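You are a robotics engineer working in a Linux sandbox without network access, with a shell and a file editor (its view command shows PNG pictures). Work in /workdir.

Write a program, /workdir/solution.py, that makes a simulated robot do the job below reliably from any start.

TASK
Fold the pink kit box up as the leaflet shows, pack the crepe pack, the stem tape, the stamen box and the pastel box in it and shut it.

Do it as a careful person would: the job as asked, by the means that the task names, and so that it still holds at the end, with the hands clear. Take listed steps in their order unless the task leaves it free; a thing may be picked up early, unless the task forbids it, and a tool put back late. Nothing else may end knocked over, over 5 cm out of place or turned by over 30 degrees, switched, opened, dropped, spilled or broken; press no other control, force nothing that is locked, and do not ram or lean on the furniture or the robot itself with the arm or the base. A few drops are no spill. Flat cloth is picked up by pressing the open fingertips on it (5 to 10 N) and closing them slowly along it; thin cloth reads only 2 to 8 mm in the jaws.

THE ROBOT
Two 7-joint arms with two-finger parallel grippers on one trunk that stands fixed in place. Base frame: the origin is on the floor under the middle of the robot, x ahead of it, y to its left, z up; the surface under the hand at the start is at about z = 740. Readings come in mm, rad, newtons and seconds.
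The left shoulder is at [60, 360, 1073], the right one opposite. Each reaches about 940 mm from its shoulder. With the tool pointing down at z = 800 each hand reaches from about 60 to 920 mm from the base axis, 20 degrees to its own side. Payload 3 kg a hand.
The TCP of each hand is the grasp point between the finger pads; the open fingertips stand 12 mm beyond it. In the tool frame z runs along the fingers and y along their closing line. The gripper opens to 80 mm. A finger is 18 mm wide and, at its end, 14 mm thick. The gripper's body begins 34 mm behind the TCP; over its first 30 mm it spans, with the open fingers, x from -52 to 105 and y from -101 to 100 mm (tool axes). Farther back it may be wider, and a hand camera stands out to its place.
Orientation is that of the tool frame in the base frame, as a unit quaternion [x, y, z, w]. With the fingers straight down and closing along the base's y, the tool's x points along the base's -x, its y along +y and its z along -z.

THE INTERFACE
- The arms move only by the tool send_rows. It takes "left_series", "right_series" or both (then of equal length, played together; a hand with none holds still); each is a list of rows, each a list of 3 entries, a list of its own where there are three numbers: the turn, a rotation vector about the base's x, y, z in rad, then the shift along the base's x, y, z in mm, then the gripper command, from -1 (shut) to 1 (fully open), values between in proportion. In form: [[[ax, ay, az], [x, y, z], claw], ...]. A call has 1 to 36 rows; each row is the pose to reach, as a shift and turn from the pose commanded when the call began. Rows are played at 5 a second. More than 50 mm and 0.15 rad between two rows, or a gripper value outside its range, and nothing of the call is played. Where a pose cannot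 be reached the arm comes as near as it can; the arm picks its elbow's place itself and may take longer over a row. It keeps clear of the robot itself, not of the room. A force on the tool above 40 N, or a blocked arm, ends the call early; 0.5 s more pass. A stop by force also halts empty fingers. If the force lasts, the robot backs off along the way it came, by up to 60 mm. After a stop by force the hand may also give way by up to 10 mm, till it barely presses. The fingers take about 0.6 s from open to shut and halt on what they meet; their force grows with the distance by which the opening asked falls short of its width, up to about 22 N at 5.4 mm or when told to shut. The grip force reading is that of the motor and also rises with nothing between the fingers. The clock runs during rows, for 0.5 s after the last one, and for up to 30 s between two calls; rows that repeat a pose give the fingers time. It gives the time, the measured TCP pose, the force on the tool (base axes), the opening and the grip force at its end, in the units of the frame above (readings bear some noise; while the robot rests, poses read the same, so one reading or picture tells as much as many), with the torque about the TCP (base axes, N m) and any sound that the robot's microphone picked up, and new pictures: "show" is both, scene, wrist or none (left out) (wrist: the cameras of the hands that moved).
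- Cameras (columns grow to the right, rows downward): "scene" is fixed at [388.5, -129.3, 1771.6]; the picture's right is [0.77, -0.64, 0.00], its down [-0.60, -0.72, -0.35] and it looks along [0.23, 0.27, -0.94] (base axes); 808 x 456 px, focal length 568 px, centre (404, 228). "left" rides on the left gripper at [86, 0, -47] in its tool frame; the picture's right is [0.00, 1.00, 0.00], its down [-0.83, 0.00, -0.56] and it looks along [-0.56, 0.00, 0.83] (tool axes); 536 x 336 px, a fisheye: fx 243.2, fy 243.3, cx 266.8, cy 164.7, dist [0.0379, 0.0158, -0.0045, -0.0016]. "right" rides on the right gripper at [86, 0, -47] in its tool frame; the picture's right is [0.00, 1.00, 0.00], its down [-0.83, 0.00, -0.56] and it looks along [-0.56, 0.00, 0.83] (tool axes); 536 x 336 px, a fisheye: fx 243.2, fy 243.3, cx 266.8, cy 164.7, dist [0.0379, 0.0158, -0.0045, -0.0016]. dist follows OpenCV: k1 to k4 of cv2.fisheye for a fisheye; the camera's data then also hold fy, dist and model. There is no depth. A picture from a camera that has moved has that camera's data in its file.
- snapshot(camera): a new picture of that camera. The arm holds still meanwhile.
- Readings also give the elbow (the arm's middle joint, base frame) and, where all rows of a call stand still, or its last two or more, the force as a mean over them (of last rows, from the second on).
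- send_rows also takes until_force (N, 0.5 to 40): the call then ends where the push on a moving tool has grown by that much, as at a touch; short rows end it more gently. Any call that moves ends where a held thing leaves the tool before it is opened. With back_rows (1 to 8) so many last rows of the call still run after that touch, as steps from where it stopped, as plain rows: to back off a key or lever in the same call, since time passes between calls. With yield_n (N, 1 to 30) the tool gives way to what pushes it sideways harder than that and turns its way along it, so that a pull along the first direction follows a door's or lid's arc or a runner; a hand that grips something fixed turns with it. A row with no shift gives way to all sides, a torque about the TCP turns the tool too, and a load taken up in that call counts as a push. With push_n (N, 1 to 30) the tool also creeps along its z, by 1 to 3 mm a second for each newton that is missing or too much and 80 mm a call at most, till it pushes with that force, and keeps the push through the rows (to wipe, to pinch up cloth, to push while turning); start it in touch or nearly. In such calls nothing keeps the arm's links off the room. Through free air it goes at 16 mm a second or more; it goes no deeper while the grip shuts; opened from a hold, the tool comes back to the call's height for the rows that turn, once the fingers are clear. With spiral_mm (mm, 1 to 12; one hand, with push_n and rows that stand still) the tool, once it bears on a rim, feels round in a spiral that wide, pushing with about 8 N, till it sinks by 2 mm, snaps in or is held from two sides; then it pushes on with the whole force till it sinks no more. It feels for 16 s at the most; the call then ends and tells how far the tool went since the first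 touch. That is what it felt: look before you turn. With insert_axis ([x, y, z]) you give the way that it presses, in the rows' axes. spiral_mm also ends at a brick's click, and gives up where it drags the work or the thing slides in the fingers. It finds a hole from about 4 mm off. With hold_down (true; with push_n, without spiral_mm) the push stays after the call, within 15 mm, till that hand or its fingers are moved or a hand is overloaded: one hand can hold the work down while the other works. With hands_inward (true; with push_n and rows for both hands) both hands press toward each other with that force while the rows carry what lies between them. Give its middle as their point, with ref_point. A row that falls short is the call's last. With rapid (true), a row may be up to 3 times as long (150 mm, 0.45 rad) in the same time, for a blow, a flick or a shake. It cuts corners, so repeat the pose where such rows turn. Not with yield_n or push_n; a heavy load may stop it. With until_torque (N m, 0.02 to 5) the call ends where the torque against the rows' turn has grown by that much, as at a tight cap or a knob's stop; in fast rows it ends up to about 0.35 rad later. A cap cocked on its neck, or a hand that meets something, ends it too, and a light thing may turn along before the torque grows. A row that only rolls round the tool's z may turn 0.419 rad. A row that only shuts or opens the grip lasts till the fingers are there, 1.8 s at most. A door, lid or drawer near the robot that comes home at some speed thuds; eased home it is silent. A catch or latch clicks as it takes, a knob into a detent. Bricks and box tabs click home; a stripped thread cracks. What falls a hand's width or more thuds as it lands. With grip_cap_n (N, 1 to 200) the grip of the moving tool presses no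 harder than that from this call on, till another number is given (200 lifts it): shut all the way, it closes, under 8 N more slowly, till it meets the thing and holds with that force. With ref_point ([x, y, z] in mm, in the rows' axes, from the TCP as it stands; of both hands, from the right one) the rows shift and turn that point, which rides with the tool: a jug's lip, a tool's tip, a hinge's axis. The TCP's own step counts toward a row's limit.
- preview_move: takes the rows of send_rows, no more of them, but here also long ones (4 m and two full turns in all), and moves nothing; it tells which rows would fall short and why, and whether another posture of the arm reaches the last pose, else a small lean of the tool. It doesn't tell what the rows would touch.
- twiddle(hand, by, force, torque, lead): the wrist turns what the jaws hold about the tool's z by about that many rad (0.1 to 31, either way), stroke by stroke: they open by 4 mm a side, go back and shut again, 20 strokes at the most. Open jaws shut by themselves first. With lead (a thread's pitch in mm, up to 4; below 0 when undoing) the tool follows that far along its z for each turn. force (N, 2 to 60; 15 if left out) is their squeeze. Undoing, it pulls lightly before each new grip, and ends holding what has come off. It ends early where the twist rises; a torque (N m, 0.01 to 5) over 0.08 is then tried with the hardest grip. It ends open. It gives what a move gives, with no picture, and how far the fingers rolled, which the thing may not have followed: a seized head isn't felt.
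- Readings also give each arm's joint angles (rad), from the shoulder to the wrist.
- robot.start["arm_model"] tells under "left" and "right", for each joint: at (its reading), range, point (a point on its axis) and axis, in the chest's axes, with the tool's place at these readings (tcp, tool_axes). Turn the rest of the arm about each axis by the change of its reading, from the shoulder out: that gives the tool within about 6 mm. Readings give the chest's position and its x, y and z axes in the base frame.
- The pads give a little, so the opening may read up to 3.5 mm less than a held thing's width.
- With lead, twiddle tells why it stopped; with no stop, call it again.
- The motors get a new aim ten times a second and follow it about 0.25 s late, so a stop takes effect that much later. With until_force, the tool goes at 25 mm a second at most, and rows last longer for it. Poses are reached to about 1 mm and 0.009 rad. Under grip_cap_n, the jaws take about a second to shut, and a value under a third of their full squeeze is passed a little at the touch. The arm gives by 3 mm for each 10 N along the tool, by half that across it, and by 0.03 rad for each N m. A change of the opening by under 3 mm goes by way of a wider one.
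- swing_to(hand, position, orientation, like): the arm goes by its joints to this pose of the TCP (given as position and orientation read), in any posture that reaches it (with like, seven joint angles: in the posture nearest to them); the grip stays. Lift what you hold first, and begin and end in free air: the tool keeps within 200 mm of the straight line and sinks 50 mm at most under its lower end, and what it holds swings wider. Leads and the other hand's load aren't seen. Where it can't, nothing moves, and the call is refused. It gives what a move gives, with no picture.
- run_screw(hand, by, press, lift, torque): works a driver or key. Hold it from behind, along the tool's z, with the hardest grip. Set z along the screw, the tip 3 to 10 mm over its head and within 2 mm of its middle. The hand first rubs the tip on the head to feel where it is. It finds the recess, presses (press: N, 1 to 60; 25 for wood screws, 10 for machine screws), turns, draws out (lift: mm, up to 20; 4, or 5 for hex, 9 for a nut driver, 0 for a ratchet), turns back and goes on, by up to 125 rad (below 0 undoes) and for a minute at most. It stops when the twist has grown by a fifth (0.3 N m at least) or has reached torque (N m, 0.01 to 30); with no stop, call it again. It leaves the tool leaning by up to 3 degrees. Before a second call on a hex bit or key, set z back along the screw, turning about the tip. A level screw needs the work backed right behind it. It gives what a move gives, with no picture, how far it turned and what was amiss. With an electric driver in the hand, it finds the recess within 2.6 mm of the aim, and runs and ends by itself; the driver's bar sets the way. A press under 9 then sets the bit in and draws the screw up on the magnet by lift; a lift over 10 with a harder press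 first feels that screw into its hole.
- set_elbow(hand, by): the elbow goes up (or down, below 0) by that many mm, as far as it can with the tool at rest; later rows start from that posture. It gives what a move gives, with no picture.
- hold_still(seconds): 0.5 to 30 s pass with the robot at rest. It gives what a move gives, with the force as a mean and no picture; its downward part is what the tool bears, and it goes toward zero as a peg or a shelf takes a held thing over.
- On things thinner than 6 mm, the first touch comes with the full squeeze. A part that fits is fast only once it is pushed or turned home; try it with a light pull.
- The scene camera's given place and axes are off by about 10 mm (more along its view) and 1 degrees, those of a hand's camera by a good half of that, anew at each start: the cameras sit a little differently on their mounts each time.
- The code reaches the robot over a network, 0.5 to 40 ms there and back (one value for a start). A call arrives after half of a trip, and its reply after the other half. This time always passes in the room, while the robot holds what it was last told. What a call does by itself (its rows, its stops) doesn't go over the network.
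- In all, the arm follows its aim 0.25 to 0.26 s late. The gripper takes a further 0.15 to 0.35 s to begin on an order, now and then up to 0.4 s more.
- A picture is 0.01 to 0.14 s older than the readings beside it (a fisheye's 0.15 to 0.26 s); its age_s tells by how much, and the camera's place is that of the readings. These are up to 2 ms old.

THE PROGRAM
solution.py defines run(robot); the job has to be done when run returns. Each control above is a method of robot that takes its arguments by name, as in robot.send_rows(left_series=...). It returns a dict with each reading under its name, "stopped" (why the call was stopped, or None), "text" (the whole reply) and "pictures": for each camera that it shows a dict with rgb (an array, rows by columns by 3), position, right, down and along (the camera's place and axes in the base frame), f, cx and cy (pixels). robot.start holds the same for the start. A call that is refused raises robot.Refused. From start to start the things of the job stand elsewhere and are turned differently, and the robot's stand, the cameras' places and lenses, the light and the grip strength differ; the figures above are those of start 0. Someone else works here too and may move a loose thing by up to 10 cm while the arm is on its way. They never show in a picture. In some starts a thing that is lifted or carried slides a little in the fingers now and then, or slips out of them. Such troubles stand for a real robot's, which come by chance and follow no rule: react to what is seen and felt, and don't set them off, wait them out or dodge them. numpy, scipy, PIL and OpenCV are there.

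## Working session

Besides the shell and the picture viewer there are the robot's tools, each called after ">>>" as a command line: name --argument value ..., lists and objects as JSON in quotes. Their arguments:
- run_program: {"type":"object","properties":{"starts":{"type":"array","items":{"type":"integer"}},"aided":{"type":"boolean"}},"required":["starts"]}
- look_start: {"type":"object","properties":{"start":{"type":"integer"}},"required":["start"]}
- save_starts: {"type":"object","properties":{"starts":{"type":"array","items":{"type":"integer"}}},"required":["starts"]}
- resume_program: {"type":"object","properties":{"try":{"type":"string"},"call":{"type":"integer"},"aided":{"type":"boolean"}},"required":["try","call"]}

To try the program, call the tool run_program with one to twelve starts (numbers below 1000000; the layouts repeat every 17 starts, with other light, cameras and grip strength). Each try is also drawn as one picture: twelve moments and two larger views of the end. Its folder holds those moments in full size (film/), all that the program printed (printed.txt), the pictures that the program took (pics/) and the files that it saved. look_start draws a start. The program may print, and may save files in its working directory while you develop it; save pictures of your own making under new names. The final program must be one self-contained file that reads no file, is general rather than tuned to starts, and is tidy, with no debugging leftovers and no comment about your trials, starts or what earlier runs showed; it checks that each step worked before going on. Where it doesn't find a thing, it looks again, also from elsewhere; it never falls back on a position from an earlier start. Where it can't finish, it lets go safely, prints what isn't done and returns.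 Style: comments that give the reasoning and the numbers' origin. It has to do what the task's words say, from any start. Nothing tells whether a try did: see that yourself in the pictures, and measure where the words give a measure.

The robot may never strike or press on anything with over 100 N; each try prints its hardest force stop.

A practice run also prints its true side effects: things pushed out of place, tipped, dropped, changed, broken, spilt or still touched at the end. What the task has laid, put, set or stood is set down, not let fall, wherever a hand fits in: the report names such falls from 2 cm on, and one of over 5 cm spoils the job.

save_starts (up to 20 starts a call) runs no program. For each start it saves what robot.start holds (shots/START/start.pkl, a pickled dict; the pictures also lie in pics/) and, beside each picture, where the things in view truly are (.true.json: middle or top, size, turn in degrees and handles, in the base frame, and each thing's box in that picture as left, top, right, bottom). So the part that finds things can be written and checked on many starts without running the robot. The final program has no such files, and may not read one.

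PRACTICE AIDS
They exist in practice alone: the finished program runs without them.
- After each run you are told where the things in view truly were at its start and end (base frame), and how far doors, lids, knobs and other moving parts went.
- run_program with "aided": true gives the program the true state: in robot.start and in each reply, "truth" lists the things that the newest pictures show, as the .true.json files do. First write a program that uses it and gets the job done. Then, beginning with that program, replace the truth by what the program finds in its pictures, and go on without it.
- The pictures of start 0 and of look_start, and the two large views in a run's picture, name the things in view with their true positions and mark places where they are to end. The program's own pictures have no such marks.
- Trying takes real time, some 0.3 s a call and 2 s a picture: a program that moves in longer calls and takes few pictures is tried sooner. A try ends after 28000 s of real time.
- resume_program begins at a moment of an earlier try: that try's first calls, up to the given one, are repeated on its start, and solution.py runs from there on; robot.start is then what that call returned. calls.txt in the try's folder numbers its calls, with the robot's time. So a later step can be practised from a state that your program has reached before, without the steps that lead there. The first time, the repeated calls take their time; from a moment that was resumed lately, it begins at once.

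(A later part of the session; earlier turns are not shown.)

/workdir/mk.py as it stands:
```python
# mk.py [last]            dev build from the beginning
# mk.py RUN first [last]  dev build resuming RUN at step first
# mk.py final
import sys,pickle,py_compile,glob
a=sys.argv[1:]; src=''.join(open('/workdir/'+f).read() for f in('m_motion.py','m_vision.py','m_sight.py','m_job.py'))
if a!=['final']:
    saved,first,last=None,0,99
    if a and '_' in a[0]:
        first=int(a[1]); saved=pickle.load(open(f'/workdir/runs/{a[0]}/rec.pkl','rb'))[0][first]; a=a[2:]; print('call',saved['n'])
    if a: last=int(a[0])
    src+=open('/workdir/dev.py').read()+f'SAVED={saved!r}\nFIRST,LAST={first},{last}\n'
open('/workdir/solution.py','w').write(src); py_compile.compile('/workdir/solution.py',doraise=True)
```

```bash
cd /workdir && ls && wc -l m_*.py dev.py mk.py
```

```text
__pycache__
c1.py
c2.py
c3.py
c4.py
c5.py
camlib.py
dev.py
e.py
e1.py
e2.py
e3.py
e_lid.py
e_shut.py
k1.py
kin.py
last.sh
lay.py
log.txt
m_job.py
m_job_v1.py
m_job_v2.py
m_motion.py
m_sight.py
m_vision.py
mk.py
mk.sh
mont.py
ops.py
pics
rep.py
runs
shots
solution.py
st.sh
start0
tr.sh
v
vt.py
xlib.py
  528 m_job.py
  264 m_job_v1.py
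  264 m_job_v2.py
  200 m_motion.py
  115 m_sight.py
  216 m_vision.py
   89 dev.py
   12 mk.py
 1688 total
```

```bash
cd /workdir && cat m_motion.py
```

```text
import re
from contextlib import suppress
from functools import partial

import cv2
import numpy as np
from scipy.spatial.transform import Rotation

LEFT, RIGHT = HANDS = ("left", "right")
SIDE_OF, OTHER = {LEFT: 1, RIGHT: -1}, {LEFT: RIGHT, RIGHT: LEFT}
SHOULDER = {LEFT: np.array([60.0, 360.0]), RIGHT: np.array([60.0, -360.0])}
TABLE = 740.0
TIP = (0, 0, 12)        # tool axes: the middle between the fingertips


class Trouble(Exception):
    """A step did not work."""


def vec(*values):
    return np.array(values, float)


def sin(degrees):
    return np.sin(np.radians(degrees))


def cos(degrees):
    return np.cos(np.radians(degrees))


def bearing(v):
    return np.degrees(np.arctan2(v[1], v[0]))


def wrap(degrees, period=360):
    return (degrees + period / 2) % period - period / 2


def rx(a):
    return np.array([[1, 0, 0], [0, cos(a), -sin(a)], [0, sin(a), cos(a)]])


def ry(a):
    return np.array([[cos(a), 0, sin(a)], [0, 1, 0], [-sin(a), 0, cos(a)]])


def rz(a):
    return np.array([[cos(a), -sin(a), 0], [sin(a), cos(a), 0], [0, 0, 1]])


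def rotvec(matrix):
    return Rotation.from_matrix(matrix).as_rotvec()


def turn(vector):
    return Rotation.from_rotvec(vector).as_matrix()


def down(camera, lean=0, roll=0):
    """Fingers down and the camera toward the bearing `camera`; the hand leans toward
    its camera by `lean`, and `roll` lifts the finger to the left of that bearing."""
    return rz(camera) @ ry(lean) @ rx(roll) @ np.diag([1.0, -1.0, -1.0])


class Pose:
    """Place and axes of a TCP in the base frame, and the opening of its fingers."""

    def __init__(self, place, axes, gap):
        self.place, self.axes, self.gap = np.array(place, float), axes, gap

    def shifted(self, by):
        return Pose(self.place + by, self.axes, self.gap)

    def opened(self, gap):
        return Pose(self.place, self.axes, gap)

    def raised(self, height):
        """The same with the fingertips at least so high over the table."""
        return self.shifted(vec(0, 0, max(0, TABLE + TIP[2] + height - self.place[2])))


class Frame:
    """Axes that lie on the table: those of the box or of an item."""

    def __init__(self, x, y, yaw):
        self.origin, self.yaw, self.axes = vec(x, y, TABLE), yaw, rz(yaw)

    def world(self, points):
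        return np.asarray(points, float) @ self.axes.T + self.origin

    def local(self, points):
        return (np.asarray(points, float) - self.origin) @ self.axes

    def pose(self, point, axes, gap, ref=TIP):
        """The pose that puts the tool's point `ref` on `point` of this frame."""
        axes = self.axes @ axes
        return Pose(self.world(point) - axes @ vec(*ref), axes, gap)


ROOM = Frame(0, 0, 0)


class Arms:
    """Turns absolute poses into rows, and keeps track of the commanded poses."""

    def __init__(self, robot):
        self.robot, self.now, self.clicks = robot, robot.start, 0
        self.aim = {hand: self.measured(hand) for hand in HANDS}

    def measured(self, hand):
        axes = Rotation.from_quat(self.now[hand + "_orientation"]).as_matrix()
        return Pose(self.now[hand + "_position"], axes, self.now[hand + "_opening"])

    def point(self, hand, ref=TIP):
        pose = self.measured(hand)
        return pose.place + pose.axes @ vec(*ref)

    def force(self, hand):
        return vec(*self.now.get(hand + "_mean force", self.now[hand + "_contact_force"]))

    def wait(self, seconds):
        self.now = self.robot.hold_still(seconds=seconds)

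    def rows(self, paths, step):
        """Cuts paths with equally many poses into rows of at most `step` mm or step/100 rad."""
        rows = {hand: [self.aim[hand]] for hand in paths}
        for goals in zip(*paths.values()):
            legs = [(rows[hand][-1], goal, rotvec(goal.axes @ rows[hand][-1].axes.T))
                    for hand, goal in zip(paths, goals)]
            count = 1 + int(max(max(np.linalg.norm(b.place - a.place) / step,
                                    np.linalg.norm(spin) / min(0.14, step / 100))
                                for a, b, spin in legs))
            for hand, (a, b, spin) in zip(paths, legs):
                rows[hand] += [Pose(a.place + (b.place - a.place) * t, turn(spin * t) @ a.axes, b.gap)
                               for t in np.arange(1, count + 1) / count]
        return {hand: poses[1:] for hand, poses in rows.items()}

    def series(self, rows):
        return {hand + "_series": [[rotvec(pose.axes @ self.aim[hand].axes.T).tolist(),
                                    (pose.place - self.aim[hand].place).tolist(),
                                    float(np.clip(pose.gap / 40 - 1, -1, 1))] for pose in poses]
                for hand, poses in rows.items()}

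    def together(self, paths, step=30, rest=0, **options):
        """Plays a path for one hand or for each. True where an until_force touch ended it."""
        rows = self.rows({h: p if isinstance(p, list) else [p] for h, p in paths.items()}, step)
        rows = {hand: poses + poses[-1:] * rest for hand, poses in rows.items()}
        while any(rows.values()):
            part = {hand: poses[:36] for hand, poses in rows.items()}
            self.now = self.robot.send_rows(**self.series(part), **options)
            self.aim.update({hand: poses[-1] for hand, poses in part.items()})
            self.clicks += "".join(re.findall("heard:.*", self.now["text"])).count("click")
            stopped, wanted, played = self.now["stopped"], self.aim, 36
            if stopped or "out of reach" in self.now["text"]:
                # The measured pose is now the commanded one; after a stop, for both hands.
                self.aim = {hand: self.measured(hand).opened(pose.gap) if stopped or hand in part else pose
                            for hand, pose in wanted.items()}
                if not stopped or "passed its limit" in stopped or "blocked" in stopped:
                    raise Trouble("an arm has met something" if stopped else "a pose is out of the arm's reach")
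                if "left the tool" not in stopped:
                    return True
                # Card that yields between the fingers also gives this stop, so both hands go
                # on; whoever carries an item checks the opening afterwards.
                row, count = re.search(r"row (\d+)", stopped), max(map(len, rows.values()))
                played = int(row.group(1) if row else min(36, count)) - 1
                rows = {hand: rows.get(hand, [wanted[hand]] * count) for hand in HANDS}
            rows = {hand: poses[played:] for hand, poses in rows.items()}
        return False

    def move(self, hand, path, step=30, rest=0, **options):
        return self.together({hand: path}, step, rest, **options)

    def rise(self, *hands, height=80):
        self.together({hand: self.aim[hand].raised(height) for hand in hands}, step=20)

    def route(self, hand, goal, height):
        """Up, across and down, with the wrist turning the way that its last joint allows."""
        start, end = self.aim[hand].raised(height), goal.raised(height)
        # Joint 7 follows the hand's turn less the arm's; its range is centred on -45 degrees.
        swing = bearing(end.place[:2] - SHOULDER[hand]) - bearing(start.place[:2] - SHOULDER[hand])
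        to_centre = swing + SIDE_OF[hand] * (-45 - np.degrees(self.now[hand + "_joint angles"][6]))
        spin = to_centre + wrap(bearing(end.axes[:, 0]) - bearing(start.axes[:, 0]) - to_centre)
        tip = rotvec(rz(-spin) @ end.axes @ start.axes.T)
        across = [Pose(start.place + (end.place - start.place) * t,
                       rz(spin * t) @ turn(tip * t) @ start.axes, goal.gap) for t in (1 / 3, 2 / 3, 1)]
        return [start] + across + [goal]

    def travel(self, goals, height=80, step=35):
        self.together({hand: self.route(hand, goal, height) for hand, goal in goals.items()}, step, rest=1)


    def straighten(self):
        """Elbows that have swung out of each other's way go back up, with the hands in place."""
        for hand, pose in self.aim.items():
            azimuth = np.radians(bearing(pose.place[:2] - SHOULDER[hand]))
            like = [-SIDE_OF[hand] * float(azimuth), 0.2, 0, 2, 0, 1, self.now[hand + "_joint angles"][6]]
            with suppress(self.robot.Refused):
                self.now = self.robot.swing_to(hand=hand, position=pose.place.tolist(), like=like,
                                               orientation=Rotation.from_matrix(pose.axes).as_quat().tolist())
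```

```bash
cd /workdir && sed -n 1,420p m_job.py
```

```text
# ---------------------------------------------------------------- the job

HIGH = 230   # fingertips this high clear the upright lid (206 mm)
ASIDE = {LEFT: ROOM.pose((430, 560, HIGH), down(120), 80), RIGHT: ROOM.pose((450, -200, HIGH), down(240), 80)}

# Places of the box where both arms reach the creases that are next without their wrists
# meeting, and where it keeps off the robot's plate (x < 170) and the leaflet (x > 780).
MIDDLE = (0, 69, 0)   # of the flat blank, which sweeps a radius of 273 mm about it
TURNING_SPOT = vec(470, 300)
TRAY_PLACE, WING_PLACE, LID_PLACE = Frame(520, 250, 95), Frame(640, 200, 95), Frame(470, 170, 10)
HAND_OUTLINE = np.array([(x, y, -50) for x in (-30, 30) for y in range(-100, 101, 25)]
                        + [(x, y, -45) for x in (-52, 70, 105) for y in (-25, 25)])   # tool axes
PARKING = (330, -330), (720, -85)


class Flap:
    """What stands out beyond a crease, and how it is worked. The fingers, `gap` apart, bend it
    by `bend` with the hand leaning by `lean`. `holder` is the other hand's place on the card,
    its camera's bearing and its lean."""

    def __init__(self, name, bend=0, lean=0, holder=None, gap=50, width=None, beyond=0):
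        panel = PANELS[name]
        self.name, self.bend, self.lean, self.holder, self.gap = name, bend, lean, holder, gap
        self.out, self.width = panel.out, panel.width if width is None else width
        self.crease = panel.crease + beyond * rz(panel.out)[:, 0]
        # At the front, which faces the leaflet, the camera is turned to the box.
        self.camera_in = panel.out == -90
        self.thickness = 2 * beyond
        # A crease that is held for 15 s keeps about 0.6 of its bend.
        self.rest = min(90, 0.58 * bend)


SIDES = {LEFT: Flap("right side", 150, 25, (-59, 0, 180, 10)), RIGHT: Flap("left side", 150, 25, (59, 0, 0, 10))}
INNER = Flap("wall top", 170, 0, (0, 115, 90, 15), gap=36, width=52, beyond=3.5)
FRONT = Flap("front wall", holder=INNER.holder, width=52.5)
# The lid has no catch. The right wing and the flap are folded short of a right angle, so
# that they spring against the walls and hold it by friction.
WINGS = {LEFT: Flap("right wing", 100, 20, (-55, 220, 180, 10), gap=36), RIGHT: Flap("left wing", 158, 20, (55, 220, 0, 10), gap=36)}
TUCK = Flap("flap", 138, 20, (0, 165, -90, 10))
LID = Flap("back wall")


class Job:
    def __init__(self, robot):
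        self.robot, self.arms = robot, Arms(robot)
        self.items = [Item(*values) for values in ITEMS]
        self.state = dict.fromkeys([*PLACE, *PANELS, *MOUNT[LEFT], *MOUNT[RIGHT]], 0.0)
        self.table, self.chart = {}, None

    @property
    def box(self):
        return frame_of(self.state)

    def at(self, point, axes, gap, ref=TIP):
        return self.box.pose(point, axes, gap, ref)

    def steps(self):
        yield "find the blank and the items", self.find_things
        yield "make room for folding", self.make_room
        for hand, side in SIDES.items():
            yield f"raise the {side.name}", partial(self.fold, hand, side)
        for hand, end in ((LEFT, 1), (RIGHT, -1), (LEFT, -1), (RIGHT, 1)):
            name = f"{OTHER[hand]} {'back' if end > 0 else 'front'} ear"
            yield f"fold the {name} in", partial(self.fold_ear, hand, end, name)
        yield "crease the inner wall", partial(self.fold, LEFT, INNER)
        yield "raise and lock the front wall", self.lock_front
        yield "slide the box out for the wings", partial(self.slide_box, WING_PLACE)
        for hand, wing in WINGS.items():
            yield f"raise the {wing.name}", partial(self.fold, hand, wing)
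        yield "turn the box for packing", partial(self.slide_box, LID_PLACE)
        yield "raise the flap", partial(self.fold, LEFT, TUCK)
        for item in self.items:
            yield f"pack the {item.name}", partial(self.pack, item)
        yield "shut the lid", self.shut

    def until(self, done, attempt, look, tries=4):
        """Repeats an attempt, each followed by a new look, till its result is there."""
        why = "the result is not seen"
        for _ in range(tries):
            if done():
                return
            try:
                attempt()
            except Trouble as trouble:
                why = str(trouble)
            self.let_go()
            look()
        if not done():
            raise Trouble(why)

    def let_go(self):
        """Opens shut fingers a little and lifts the hands straight up."""
        arms = self.arms
        with suppress(Trouble):   # a hand that is wedged comes free by this
            arms.together({hand: pose.opened(pose.gap or arms.measured(hand).gap + 8) for hand, pose in arms.aim.items()}, rest=1)
        with suppress(Trouble):
            arms.rise(*HANDS)

    # ---- looking

    def views(self, *hands):
        self.arms.wait(0.5)   # a picture is up to 0.26 s older than the camera's reported place
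        pictures = {hand: self.robot.snapshot(camera=hand)["pictures"][hand] for hand in hands}
        return [View(hand, picture, self.table.setdefault(hand, table_chroma(picture["rgb"])))
                for hand, picture in pictures.items()]

    def view_over(self, hand, place, height, camera):
        """A view about `place`, from within the arm's reach and well short of the leaflet."""
        arm = place[:2] - SHOULDER[hand]
        x, y = SHOULDER[hand] + arm * np.clip(np.linalg.norm(arm), 400, 700) / np.linalg.norm(arm)
        pose = ROOM.pose((min(x, 620), y, height), down(camera, -15), 80)
        self.arms.travel({hand: pose, OTHER[hand]: ASIDE[OTHER[hand]]})
        return self.views(hand)[0]

    def overview(self, place):
        """Both hands look down on a place from either side."""
        x, y = np.clip(place[:2], (420, 0), (600, 300))
        self.arms.travel({hand: ROOM.pose((x, y + 110 * side, HIGH), down(90 * side, 5), 80)
                          for hand, side in SIDE_OF.items()}, height=HIGH)
        self.arms.straighten()
        return self.views(*HANDS)

    def look(self, *watched):
        for elsewhere in (0, 0, -80, 80):
            views = self.overview(self.box.world(MIDDLE) + elsewhere)
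            state = track(views, self.state, watched)
            if misfit(views, state) < 0.04:
                self.state = state
                return
            self.state = search(views, self.state, (0, -45, 45))
        raise Trouble("the box is not seen in the shape that it should have")

    def hover(self, poses):
        """Goes to above the poses, and checks with the first hand's camera that the box is still there."""
        self.arms.travel({hand: pose.raised(80) for hand, pose in poses.items()})
        views = self.views(next(iter(poses)))
        state = track(views, self.state)
        if misfit(views, state) > 0.04 or np.linalg.norm(frame_of(state).world(MIDDLE) - self.box.world(MIDDLE)) > 8:
            raise Trouble("the box has moved")

    def calibrate(self):
        """The flat blank is a known pattern: views of it give each camera's mount error."""
        for hand, cameras in ((LEFT, (200, 110, 20)), (RIGHT, (180, 270, 360))):
            views = [self.view_over(hand, self.box.world(MIDDLE), HIGH, cameras[0])]
            views += [self.view_over(hand, self.box.world((0, y, 0)) + 50 * rz(camera)[:, 0], 110, camera)
                      for y, camera in zip((-90, 69, 230), cameras)]
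            doubt = {"x": 30, "y": 30, "yaw": 10, **dict(zip(MOUNT[hand], (6, 6, 12, 0.7, 0.7, 0.7)))}
            state = fit(views, self.state, doubt, (20, 10, 5, 3))
            if misfit(views, state) > 0.01:
                return False
            self.state = state
        return True

    def find_blank(self):
        for place in ((520, 200), (600, 300), (450, 50), (520, 200)):
            views = self.overview(place)
            self.state = search(views, self.state, range(-135, 225, 45))
            if misfit(views, self.state) < 0.15 and self.calibrate():
                return
        raise Trouble("no flat pink blank is seen")

    def survey(self):
        """The right hand looks over its half of the table and into the box for the items."""
        views = []
        for stops in ([(self.box.origin, 270), (vec(620, -100), 0), (vec(540, -140), 270)],
                      [(vec(620, 150), 0), (vec(400, 0), 180), (vec(620, -350), 270)]):
            views += [self.view_over(RIGHT, place, HIGH, camera) for place, camera in stops]
            self.chart = Chart(views, self.state)
            for item in self.items:
                item.frame = item.find(self.chart)
            if all(item.frame for item in self.items):
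                return
        raise Trouble("not seen: " + ", ".join(item.name for item in self.items if not item.frame))

    def find_things(self):
        self.find_blank()
        self.survey()

    # ---- room for the work

    def make_room(self):
        def clear(item):   # of the blank's sweep and of the hands beside it
            return np.linalg.norm(item.frame.world(item.corners)[:, :2] - TURNING_SPOT, axis=1).min() > 320
        for item in self.items:
            self.until(partial(clear, item), partial(self.shift, item, False), self.survey)
        self.look()
        self.slide_blank(TURNING_SPOT, None, 30)
        self.slide_blank(TURNING_SPOT, TRAY_PLACE.yaw, 30)
        self.slide_blank(TRAY_PLACE.world(MIDDLE)[:2], TRAY_PLACE.yaw, 12)
        self.calibrate()

    def slide_blank(self, middle, yaw, slack):
        def missing():
            return middle - self.box.world(MIDDLE)[:2], 0 if yaw is None else wrap(yaw - self.box.yaw)

        def attempt():
            # The card follows about three quarters of the fingers' way.
            shift, spin = missing()
            spin = np.clip(spin / 0.75, -40, 40)
            shift = shift / 0.75 + self.box.axes[:2, 0] * 54 * np.radians(spin)
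            self.stroke(shift * min(1, 110 / np.linalg.norm(shift)), spin)
        self.until(lambda: np.linalg.norm(missing()[0]) < slack and abs(missing()[1]) < slack / 3, attempt, self.look, tries=14)

    def stroke(self, shift, spin):
        """Both hands press lightly on the flat blank and slide and turn it about its floor."""
        def pads(t, height):
            frame = Frame(*self.box.world((0, 15, 0))[:2] + shift * t, 5 + spin * (t - 0.5))
            return {hand: frame.pose((0, 118 * side, height), down(100 * side, 15), 40) for hand, side in SIDE_OF.items()}
        arms = self.arms
        arms.travel(pads(0, 12))
        arms.together(pads(0, 1.5), step=2, rest=1)
        arms.together({hand: [pads(t, 1.5)[hand] for t in np.linspace(0.2, 1, 5)] for hand in HANDS}, step=4, rest=1)

    def slide_box(self, goal):
        """The left hand takes the right wall and slides the box over the table."""
        def attempt():
            start = self.box
            frames = [Frame(*(start.origin + (goal.origin - start.origin) * t)[:2], start.yaw + wrap(goal.yaw - start.yaw) * t)
                      for t in np.linspace(0, 1, 6)]
            grips = [frame.pose((91.5, 10, 28), down(90), 40) for frame in frames]
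            self.hover({LEFT: grips[0], RIGHT: ASIDE[RIGHT]})
            self.pinch({LEFT: grips[0]})
            self.arms.move(LEFT, [grip.opened(0).shifted((0, 0, 1)) for grip in grips], step=8, rest=2)
            self.state.update(zip(PLACE, (*goal.origin[:2], goal.yaw)))
        self.until(lambda: np.linalg.norm(goal.origin - self.box.origin) < 15 and abs(wrap(goal.yaw - self.box.yaw)) < 5,
                   attempt, self.look)

    # ---- creases

    def hold(self, hand, pose):
        """Presses the box on the table with 22 N; the arm gives by 2.7 N/mm along the tool, 4 across."""
        arms = self.arms
        arms.move(hand, pose.shifted((0, 0, 10)), step=20)
        arms.move(hand, pose.shifted((0, 0, -5)), step=2, rest=3)
        wrong = arms.force(hand) - vec(0, 0, 22)
        arms.move(hand, arms.aim[hand].shifted(np.clip(wrong / vec(4, 4, 2.7), -6, 6)), step=2, rest=3)
        if arms.force(hand)[2] < 12:
            raise Trouble("the holding hand finds nothing to press on")

    def flank(self, flap, reach, height, lean=0, swivel=0, roll=0, finger=0):
        """The pose with the flanks of both fingertips toward a flap, `reach` beyond its crease.
        With `finger` (1 or -1) that holds for the outer corner of one fingertip."""
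        frame = Frame(*self.box.world(flap.crease)[:2], self.box.yaw + flap.out)
        aside = finger * (flap.gap / 2 + 12)
        pose = frame.pose((reach, aside, height), down(swivel, lean, roll), flap.gap, (-8.5, -aside, 12))
        return Pose(pose.place, pose.axes @ rz(180 * flap.camera_in), pose.gap)

    def push_on(self, hand, flap):
        return self.arms.force(hand) @ rz(self.box.yaw + flap.out)

    def take_up(self, hand, flap, angle):
        """The other hand holds the box down, and this one pries the flap up if it lies flat."""
        x, y, camera, lean = flap.holder
        holder = self.at((x, y, CARD), down(camera, lean), 80)
        self.hover({hand: self.flank(flap, flap.width + 12, 0), OTHER[hand]: holder})
        self.hold(OTHER[hand], holder)
        if self.state[flap.name] < 15:
            self.pry(hand, flap, angle)

    def pry(self, hand, flap, angle):
        """No finger fits under flat card. So one fingertip pushes on the cut edge and lifts it by
        friction; the other, which stays low, then goes under it and raises the flap."""
        arms, width = self.arms, flap.width
        first = partial(self.flank, flap, swivel=4, finger=1)
        # The tip hovers a third of the card's thickness over the table, so that it does not drag.
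        low = 1.3
        arms.move(hand, first(width + 12, 9), step=20)
        arms.move(hand, first(width + 5, low + 1.5), step=1.5, rest=3)
        low -= np.clip(arms.measured(hand).place[2] - arms.aim[hand].place[2], -1.5, 1.5)
        arms.move(hand, first(width + 3.5, low), step=0.7, rest=1)
        reach = width - 3.5
        for _ in range(4):
            arms.move(hand, first(reach, low), step=0.7, rest=3)
            push = self.push_on(hand, flap) @ (1, 0, -0.4)   # less what is mere friction
            if push > 6:
                break
            reach -= (9.5 - push) / 3
        else:
            raise Trouble(f"the edge of the {flap.name} is not felt")
        roll = np.degrees(6.5 / (flap.gap + 24))
        arms.move(hand, first(reach - 0.5, low + 6.5, roll=roll), step=1.5, rest=1)
        arms.move(hand, self.flank(flap, reach - 0.5, low, swivel=-4, roll=roll, finger=-1), step=3)
        arms.move(hand, [self.flank(flap, (reach + 2) * cos(a), width * sin(a) - 7, swivel=-4 * (a < 25), finger=-1)
                         for a in np.linspace(15, angle, 6)], step=3, rest=3)
        if self.push_on(hand, flap)[0] < 1:
            raise Trouble(f"the {flap.name} does not come up")
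        arms.move(hand, self.flank(flap, width + 8, width * sin(angle) - 4), step=8)

    def fold(self, hand, flap):
        """Bends a flap far past its angle and keeps it there, so that it springs back to it."""
        arms, width, radius = self.arms, flap.width, flap.width - 10
        # The flanks push on the flap's edge up to 60 degrees, then the tips on its face.
        way = [(width + 6, 7, 0), (width - 3, 7, 0)]
        way += [(width * cos(a) + 1.5, width * sin(a) - 10, flap.lean * (a - 30) / 60) for a in (40, 60)]
        way += [(radius * cos(a) + 1.5 * sin(a), 1.5 + radius * sin(a) - 1.5 * cos(a) + flap.thickness * a / 180,
                 flap.lean * min(1, (a - 30) / 60)) for a in np.linspace(75, flap.bend, 8)]

        def attempt():
            self.take_up(hand, flap, 50)
            path = [self.flank(flap, *point) for point in way]
            arms.move(hand, path, step=6, rest=3)
            arms.wait(15)
            arms.move(hand, path[:4:-1] + [self.flank(flap, width + 6, radius + 5, flap.lean)], step=8)
            self.state[flap.name] = flap.rest
            # Panels on its ends meet the table on the way and bend back a little.
            self.state.update({name: -5 for name, panel in PANELS.items() if panel.parent == flap.name})
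        self.until(lambda: self.state[flap.name] > flap.rest - 12, attempt, partial(self.look, flap.name), tries=6)

    def pinch(self, poses):
        """Comes down over standing panels with open fingers and shuts them on the card."""
        arms = self.arms
        arms.together(poses, step=10)
        arms.together({hand: pose.opened(0) for hand, pose in poses.items()}, rest=3)
        if not all(0.8 < arms.measured(hand).gap < 9 for hand in poses):
            raise Trouble("the fingers do not hold the card")

    def fold_ear(self, hand, end, name):
        """Twists an ear about its upright crease while the other hand holds the far wall."""
        arms, side = self.arms, SIDE_OF[hand]

        def grip(angle, gap=0):
            along, wall = vec(-side * sin(angle), end * cos(angle), 0), ry(4 * side)
            return self.at(vec(side * 91.5, end * 78.2, 0) + wall @ (41 * along + vec(0, 0, 35)),
                           wall @ down(bearing(-along), 8), gap)

        def attempt():
            start = self.state[name]
            grips = {hand: grip(start, 44), OTHER[hand]: self.at((-side * 91.5, -end * 55, 33), down(end * 90, -10), 40)}
            self.hover(grips)
            self.pinch(grips)
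            arms.move(hand, [grip(angle) for angle in np.linspace(start, 148, 11)], step=14, rest=3)
            arms.wait(8)
            arms.move(hand, [grip(angle) for angle in np.linspace(148, 90, 5)], step=14, rest=3)
            arms.together({each: arms.aim[each].opened(30) for each in HANDS}, rest=1)
            self.state[name] = 85
        self.until(lambda: self.state[name] > 68, attempt, partial(self.look, name))

    def lock_front(self):
        """One finger stands the front wall up from outside. The other rolls the inner wall down
        over the ears, and squeezes it to the wall till its tabs click into the floor's slots."""
        arms, clicks = self.arms, self.arms.clicks

        def straddle(inward, height, roll, gap):
            return self.at((0, -81.5 + inward, height), rx(roll) @ down(0, -8), gap, (0, gap / 2, 12))

        def attempt():
            self.take_up(LEFT, FRONT, 70)
            arms.travel({LEFT: straddle(-55, 26, 20, 80)}, height=100)
            arms.move(LEFT, [straddle(-30, 28, 20, 80), straddle(-15, 37, 28, 80), straddle(-1, 42, 42, 80)], step=5, rest=3)
            arms.wait(10)
            for gap in (60, 50, 42):
                arms.move(LEFT, straddle(-1, 42, 42, gap), rest=3)
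            arms.move(LEFT, [straddle(-1, z, roll, 42) for z, roll in ((40, 28), (38, 18), (36, 9), (33, 0), (25, 0))], step=4, rest=1)
            for gap, z in ((36, 19), (30, 14)):
                arms.move(LEFT, straddle(-1, z, 0, gap), step=2, rest=3)
            arms.move(LEFT, straddle(-1, 13, 0, 24).opened(0), step=2, rest=3)
            # The tabs are 3 mm longer than there is room; rocking walks them over the floor.
            for z, roll in ((15, -6), (13, 6)) * 8:
                if arms.clicks < clicks + 2:
                    arms.move(LEFT, straddle(-1, z, roll, arms.measured(LEFT).gap).opened(0), step=4, rest=3)
            arms.move(LEFT, straddle(-1, 15, 0, arms.measured(LEFT).gap).opened(0), step=4, rest=1)
            self.state.update({"front wall": 90, "wall top": 85, "inner wall": 95})
        self.until(lambda: arms.clicks > clicks and self.state["front wall"] > 80, attempt, partial(self.look, "front wall"), tries=6)

    # ---- the items

    def grasp(self, item):
        """The grasp within reach that keeps the hand clearest of other things, and whether it fits
        into the box: across the item, with only the lean that lifts the camera over the walls."""
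        options = []
        for camera in range(0, 360, 15 if item.round else 90):
            span = item.length if camera % 180 else item.width
            gap = min(80, span + 24)
            fingers = np.array([(x, side * (gap / 2 + y), 0) for x in (-12, 0, 12) for y in (4, 18) for side in (1, -1)])
            for lean in (-4, -20, 12):
                pose = item.frame.pose((0, 0, 8), down(camera, lean), gap)
                # The wrist, 210 mm behind the TCP, reaches 300 to 785 mm from the shoulder, and its
                # last joint cannot turn the camera 30 to 60 degrees to the left of the arm.
                arm = (pose.place - 210 * pose.axes[:, 2])[:2] - SHOULDER[RIGHT]
                if span < 72 and 300 < np.linalg.norm(arm) < 785 and abs(wrap(bearing(pose.axes[:, 0]) - bearing(arm) - 45)) > 28:
                    fits = span == item.width and lean == -4
                    # The fingers should keep 6 mm from anything, the hand 25 mm from large things.
                    lack = sum(max(0, margin - self.chart.room(pose.place + points @ pose.axes.T, size))
                               for points, size, margin in ((fingers, 15, 6), (HAND_OUTLINE, 75, 25)))
                    options.append((lack + 8 * (span > item.width) + 8 * (lean != -4), pose, fits))
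        if not options:
            raise Trouble(f"the {item.name} is out of reach")
        return min(options, key=lambda option: option[0])[1:]

    def holds(self, item):
        return self.arms.measured(RIGHT).gap > item.width - 8

    def pick(self, item):
        """Looks at the item from just above it, and takes it once it lies where it is aimed at."""
        arms = self.arms
        for _ in range(4):
            pose, fits = self.grasp(item)
            arms.travel({RIGHT: pose.shifted(-75 * pose.axes[:, 2])}, height=HIGH)
            aimed, seen = item.frame, item.find(Chart(self.views(RIGHT), self.state))
            if not seen or np.linalg.norm(seen.origin - aimed.origin) > 20:
                break
            item.frame = seen
            twist = 0 if item.round else wrap(seen.yaw - aimed.yaw, 180)
            if abs(twist) < 12:
                pose = Pose(seen.origin + rz(twist) @ (pose.place - aimed.origin), rz(twist) @ pose.axes, pose.gap)
                if arms.move(RIGHT, [pose.shifted(-30 * pose.axes[:, 2]), pose], step=10, until_force=6):
                    raise Trouble(f"the fingers meet something beside the {item.name}")
                arms.move(RIGHT, pose.opened(0), rest=3)
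                if self.holds(item):
                    return fits
                break
        raise Trouble(f"the {item.name} is not where it was seen")

    def set_down(self, item, pose, height):
        """Carries the item at that height and lowers it till it bears. It may come to rest
        on another item, but not on a wall."""
        arms = self.arms
        arms.travel({RIGHT: pose.raised(height)}, height, step=25)
```

```bash
cd /workdir && sed -n 420,540p m_job.py; cat dev.py; cat mk.py; cat st.sh tr.sh last.sh
```

```text
        arms.travel({RIGHT: pose.raised(height)}, height, step=25)
        if not self.holds(item):
            raise Trouble(f"the {item.name} has slipped out")
        arms.move(RIGHT, pose.shifted((0, 0, -1.5)), step=4, until_force=3)
        if arms.measured(RIGHT).place[2] > pose.place[2] + 20:
            raise Trouble(f"the {item.name} does not go down")

    def shift(self, item, into_box):
        """Takes an item into the box, or else to a free spot where any grasp is within reach."""
        fits = self.pick(item)
        axes = self.arms.aim[RIGHT].axes
        parked = ROOM.pose((*self.chart.free_spot(*PARKING), 8), rz(270 - bearing(axes[:, 0])) @ axes, 0)
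        x, y, camera = item.spot
        try:
            if into_box and fits:
                self.set_down(item, self.at((x, y, CARD + 8), down(camera, -4), 0), 80)
            else:
                self.set_down(item, parked, 35)
        except Trouble:
            if self.holds(item):
                self.set_down(item, parked, 80)
            raise

    def pack(self, item):
        def inside():   # the walls' middles
            return np.all(abs(self.box.local(item.frame.world(item.corners))[:, :2]) < (91.5, 81.5))
        self.until(inside, partial(self.shift, item, True), self.survey, tries=6)

    # ---- the lid

    def on_lid(self, angle, radius):
        """The fingertips on the lid's outside, `radius` from its crease. The first 90 degrees
        of `angle` stand the back wall up, the second 90 bring the lid down."""
        radius, height = (radius + 51, 1.5) if angle <= 90 else (radius, 52.5)
        return self.flank(LID, radius * cos(angle) + 1.5 * sin(angle), height + radius * sin(angle) - 1.5 * cos(angle), 27)

    def astride(self, angle, reach, depth=28):
        """One fingertip on the lid, the other by the right wing: `depth` below it, `reach` from its middle."""
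        on_lid, on_wing = (vec(0, 81.5, 52.5) + rx(angle) @ vec(x, 110, z) for x, z in ((50, -4), (reach, depth)))
        gap = np.linalg.norm(on_wing - on_lid)
        y = (on_wing - on_lid) / gap
        x = np.cross(y, -vec(0, sin(35), cos(35)))
        x /= np.linalg.norm(x)
        return self.at((on_lid + on_wing) / 2, np.c_[x, y, np.cross(x, y)], gap)

    def lift_lid(self):
        """Swings the flat lid up by its right wing, so that it stays high enough to get behind it."""
        arms = self.arms

        def swing(angle, gap=0):
            return self.at(vec(0, 81.5, 1.5) + rx(angle) @ vec(86, 150 + 2 * (angle > 0), 27), rx(angle) @ down(90, 22), gap)
        holder = self.at((0, -79, 54), down(-90, 40), 80, (8.5, 0, 12))
        self.hover({LEFT: swing(0, 76), RIGHT: holder})
        self.hold(RIGHT, holder)
        self.pinch({LEFT: swing(0, 76)})
        arms.move(LEFT, [swing(angle) for angle in np.linspace(8, 70, 6)], step=8, rest=3)
        arms.wait(10)
        arms.move(LEFT, [swing(55), swing(40)], step=8, rest=3)
        arms.move(LEFT, swing(40, 76), rest=1)
        arms.move(LEFT, swing(40, 76).shifted(-35 * swing(40).axes[:, 2]))

    def shut(self):
        arms = self.arms

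        def before_flap(reach, height=74):
            return self.at((0, -81.5 - reach, height), down(-90, 40), 50, (-8.5, 0, 12))

        def attempt():
            if self.state["back wall"] < 18:
                self.lift_lid()
            else:
                holder = self.at((0, -79, 54), down(-90, 40), 80, (8.5, 0, 12))
                arms.travel({RIGHT: holder.raised(80)})
                self.hold(RIGHT, holder)
            self.state.update({"back wall": 90, "lid": 90, "right wing": 88, "left wing": 92, "flap": 88})
            arms.travel({LEFT: self.flank(LID, 222, 62, 27)}, height=190)
            arms.move(LEFT, [self.flank(LID, 204 * cos(a) - 9, 204 * sin(a) - 18, 27) for a in (25, 40, 55, 65)]
                      + [self.on_lid(78, 125), self.on_lid(90, 120)], step=7, rest=3)
            # The left wing finds its own way in; one finger guides the right one past its wall.
            arms.move(LEFT, [self.astride(100, 120, -4), self.astride(110, 116), self.astride(122, 116)], step=8, rest=3)
            for angle, reach in ((122, 100), (122, 85), (130, 85), (140, 85), (152, 85), (152, 105)):
                arms.move(LEFT, self.astride(angle, reach), step=4, rest=3)
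            arms.move(LEFT, [self.astride(152, 105, -4), self.on_lid(152, 90)], step=8, rest=3)
            # The right hand bends the flap in behind the front wall.
            arms.move(RIGHT, [before_flap(-8), before_flap(10)], step=4, rest=2)
            arms.move(LEFT, self.on_lid(160, 88), step=4, rest=3)
            arms.move(RIGHT, before_flap(-13, 72), step=3, rest=3)
            if arms.move(LEFT, self.on_lid(167, 90), step=1.5, rest=3, until_force=15):
                raise Trouble("the flap does not go in")
            arms.move(RIGHT, before_flap(50, 80), step=8)
            arms.move(LEFT, self.on_lid(177, 90), step=2, rest=3, until_force=15)
            arms.wait(15)
        self.until(lambda: self.state["back wall"] + self.state["lid"] > 176, attempt, partial(self.look, "lid", "back wall", "lid"))


def run(robot):
    job = Job(robot)
    steps = list(job.steps())
    for index, (_, step) in enumerate(steps):
        try:
            step()
        except (Trouble, robot.Refused) as trouble:
            print(f"Stopped: {trouble}. Not done: {'; '.join(name for name, _ in steps[index:])}.")
            break
    try:
        job.let_go()
        job.arms.travel(ASIDE, height=HIGH)
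    except (Trouble, robot.Refused) as trouble:
        print(f"The hands could not go aside: {trouble}.")


import sys,pickle,time,traceback
LOG=open('log.txt','w')
def log(*a):
    print(*[str(np.round(np.asarray(x,float),1).tolist()).replace(' ','') if isinstance(x,(np.ndarray,float,np.floating)) else x for x in a],file=LOG,flush=True)
ab=lambda n:''.join(w[0] for w in n.split())
class Counted:
    def __init__(s,r,n): s.r,s.n,s.start,s.Refused,s.TT=r,n,r.start,r.Refused,{}; s.eat(r.start)
    def eat(s,o):
        s.TT.update({t['name'].replace('pink kit box ','').replace('lid wing','wing').replace('lid flap','flap'):t for t in o.get('truth',[])})
        for c,p in o.get('pictures',{}).items(): p['n']=s.n
    def __getattr__(s,k):
        def f(**a):
            o=getattr(s.r,k)(**a); s.n+=1; s.eat(o)
            if 'left the tool' in (o.get('stopped') or ''): log('!!',s.n,o['stopped'][:70])
            return o
        return f
class Dev(Job):
    def __init__(s,robot):
        super().__init__(robot); s.old=[]; s.rec=[]
        tg=s.arms.together
        def t(paths,*a,**k):
            f=sys._getframe(1); how=f.f_code.co_name
            while f.f_code.co_name in('move','travel','rise'): f=f.f_back
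            try: r=tg(paths,*a,**k)
            except Trouble as e:
                s.note('!!',f,paths); log('!!',[l[45:230] for l in s.arms.now['text'].split('\n') if not l.startswith(('left_','right_','time','chest','left joints','right joints','truth','stops so'))],*[np.array(s.arms.now[h+'_joint angles']) for h in paths]); raise
            if how not in('travel','rise') and f.f_code.co_name!='let_go': s.note('  ',f,paths)
            return r
        s.arms.together=t
        sg=s.arms.straighten
        def straighten():
            a=s.arms; J=lambda:[vec(*a.now[h+'_joint angles'])[[0,1,2,6]] for h in HANDS]+[a.measured(h).place-a.aim[h].place for h in HANDS]; b=J(); t=a.now['time']; sg(); log('J',s.robot.n,*b,'>',*J(),a.now['time']-t)
        s.arms.straighten=straighten
    def true(s):
        T=s.robot.TT
        if 'pink kit box' not in T: return ''
        b=T['pink kit box']; p=[ab(n)+'=%.0f'%t['now'] for n,t in sorted(T.items()) if abs(t.get('now',0))>.9]; old,s.old=s.old,p
        return ' '.join([*(str(int(v)) for v in [*b['centre'],b['yaw'],b.get('tilt',0)]),'|',*[w for w in p if w not in old],*[w.split('=')[0]+'=0' for w in old if w.split('=')[0] not in [q.split('=')[0] for q in p]]])
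    def note(s,pre,f,hs):
        a=s.arms
        log(pre,s.robot.n,'%s:%d'%(f.f_code.co_name,f.f_lineno),*[x for h in hs for x in (h[0].upper(),s.box.local(a.point(h)),'F',a.force(h)@s.box.axes,'g%.1f'%a.now[h+'_opening'])],s.true(),*[l[:60] for l in a.now['text'].split('\n') if not l.startswith(('left','right','time','chest','truth','stop'))],(a.now['stopped'] or '')[:50])
    def until(s,done,attempt,look,**k):
        def at():
            try: attempt()
            except Trouble as e: log('!! attempt:',s.robot.n,str(e)[:70]); raise
        return super().until(done,at,look,**k)
    def seen(s,what,views,st):
        T=s.robot.TT; b=T.get('pink kit box')
        log(what,s.robot.n,vec(*(st[k] for k in PLACE)),*(['d',vec(*(st[k] for k in PLACE))-[*b['centre'][:2],b['yaw']]] if b else []),'mis%.3f'%misfit(views,st),
            *[ab(n)+'=%.0f'%st[n]+('/%.0f'%T[n]['now'] if n in T else '') for n in PANELS if (abs(st[n]-T[n].get('now',0))>3.5 if n in T else abs(st[n]-s.shown.get(n,0))>3)])
        s.shown=dict(st)
    shown={}
def hook(j):
    global track,fit
    tr,ft,fd=track,fit,Item.find
    def track(views,state,*a,**k):
        st=tr(views,state,*a,**k); j.seen('V '+sys._getframe(1).f_code.co_name,views,st)
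        j.rec.append(('track',[(v.hand,v.picture['n'],v.picture['position']) for v in views],dict(state),a,dict(st),dict(j.robot.TT))); return st
    def fit(views,state,doubt,*a):
        st=ft(views,state,doubt,*a)
        if sys._getframe(1).f_code.co_name=='calibrate':
            j.seen('V cal',views,st); log('V mount',vec(*(st[k]*(1 if k[1]<3 else 10) for k in MOUNT[views[0].hand])))
            j.rec.append(('cal',[(v.hand,v.picture['n'],v.picture['position']) for v in views],dict(state),(doubt,*a),dict(st),dict(j.robot.TT)))
        return st
    def find(it,chart):
        f=fd(it,chart); t=j.robot.TT.get(it.name)
        log('I',j.robot.n,it.name,len(chart.views),f and vec(*f.origin[:2],f.yaw),*(['d',vec(*(f.origin[:2]-t['centre'][:2]),0 if it.round else wrap(f.yaw-t['yaw'],180)),t['centre'][2]] if f and t else []))
        j.rec.append(('find',[(v.hand,v.picture['n'],v.picture['position']) for v in chart.views],dict(chart.state),it.name,f and (*f.origin[:2],f.yaw),dict(j.robot.TT))); return f
    Item.find=find
def run(robot):
    r=Counted(robot,SAVED['n'] if SAVED else 0); j=Dev(r); hook(j); marks={}
    if SAVED:
        j.state,j.table=SAVED['state'],SAVED['table']
    steps=list(j.steps()); k=-1
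    try:
        for k,(name,step) in enumerate(steps):
            if not FIRST<=k<LAST: continue
            marks[k]=dict(n=r.n,state={a:float(b) for a,b in j.state.items()},table={a:complex(b) for a,b in j.table.items()})
            log('##',k,name,r.n,'t=%.0f'%j.arms.now['time'])
            if name.startswith(('pack','make')) and not j.chart: j.survey()
            step()
        else:
            log('## DONE',r.n,'t=%.0f'%j.arms.now['time'])
    except Trouble as e: log('## FAILED',k,e); print('FAILED',k,e)
    except Exception: log('## ERROR',traceback.format_exc()[-600:]); print('ERROR')
    pickle.dump((marks,j.rec,j.table),open('rec.pkl','wb'))
    j.let_go(); j.arms.travel(ASIDE,height=HIGH)
# mk.py [last]            dev build from the beginning
# mk.py RUN first [last]  dev build resuming RUN at step first
# mk.py final
import sys,pickle,py_compile,glob
a=sys.argv[1:]; src=''.join(open('/workdir/'+f).read() for f in('m_motion.py','m_vision.py','m_sight.py','m_job.py'))
if a!=['final']:
    saved,first,last=None,0,99
    if a and '_' in a[0]:
        first=int(a[1]); saved=pickle.load(open(f'/workdir/runs/{a[0]}/rec.pkl','rb'))[0][first]; a=a[2:]; print('call',saved['n'])
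    if a: last=int(a[0])
    src+=open('/workdir/dev.py').read()+f'SAVED={saved!r}\nFIRST,LAST={first},{last}\n'
open('/workdir/solution.py','w').write(src); py_compile.compile('/workdir/solution.py',doraise=True)
# st.sh run step [pattern] : log lines of a step
awk -v k=$2 '/^## [0-9]/{s=$2} s==k' /workdir/runs/$1/log.txt | grep -E "${3:-.}" | sed -E 's/\.[0-9]([],])/\1/g; s/^ +//; s/attempt:/a/; s/stopped in row/STOP/' | cut -c1-${4:-120}
# troubles of runs with prefix $1
for d in /workdir/runs/$1*; do echo "== $(basename $d) $(grep '^##' $d/log.txt | tail -1)"; awk '/^## /{s=$2} /^!! (attempt|[0-9])/{print s": "$0}' $d/log.txt | cut -c1-${2:-125}; done
D=$(ls -d /workdir/runs/*|tail -1); echo $D; cat $D/log.txt
```

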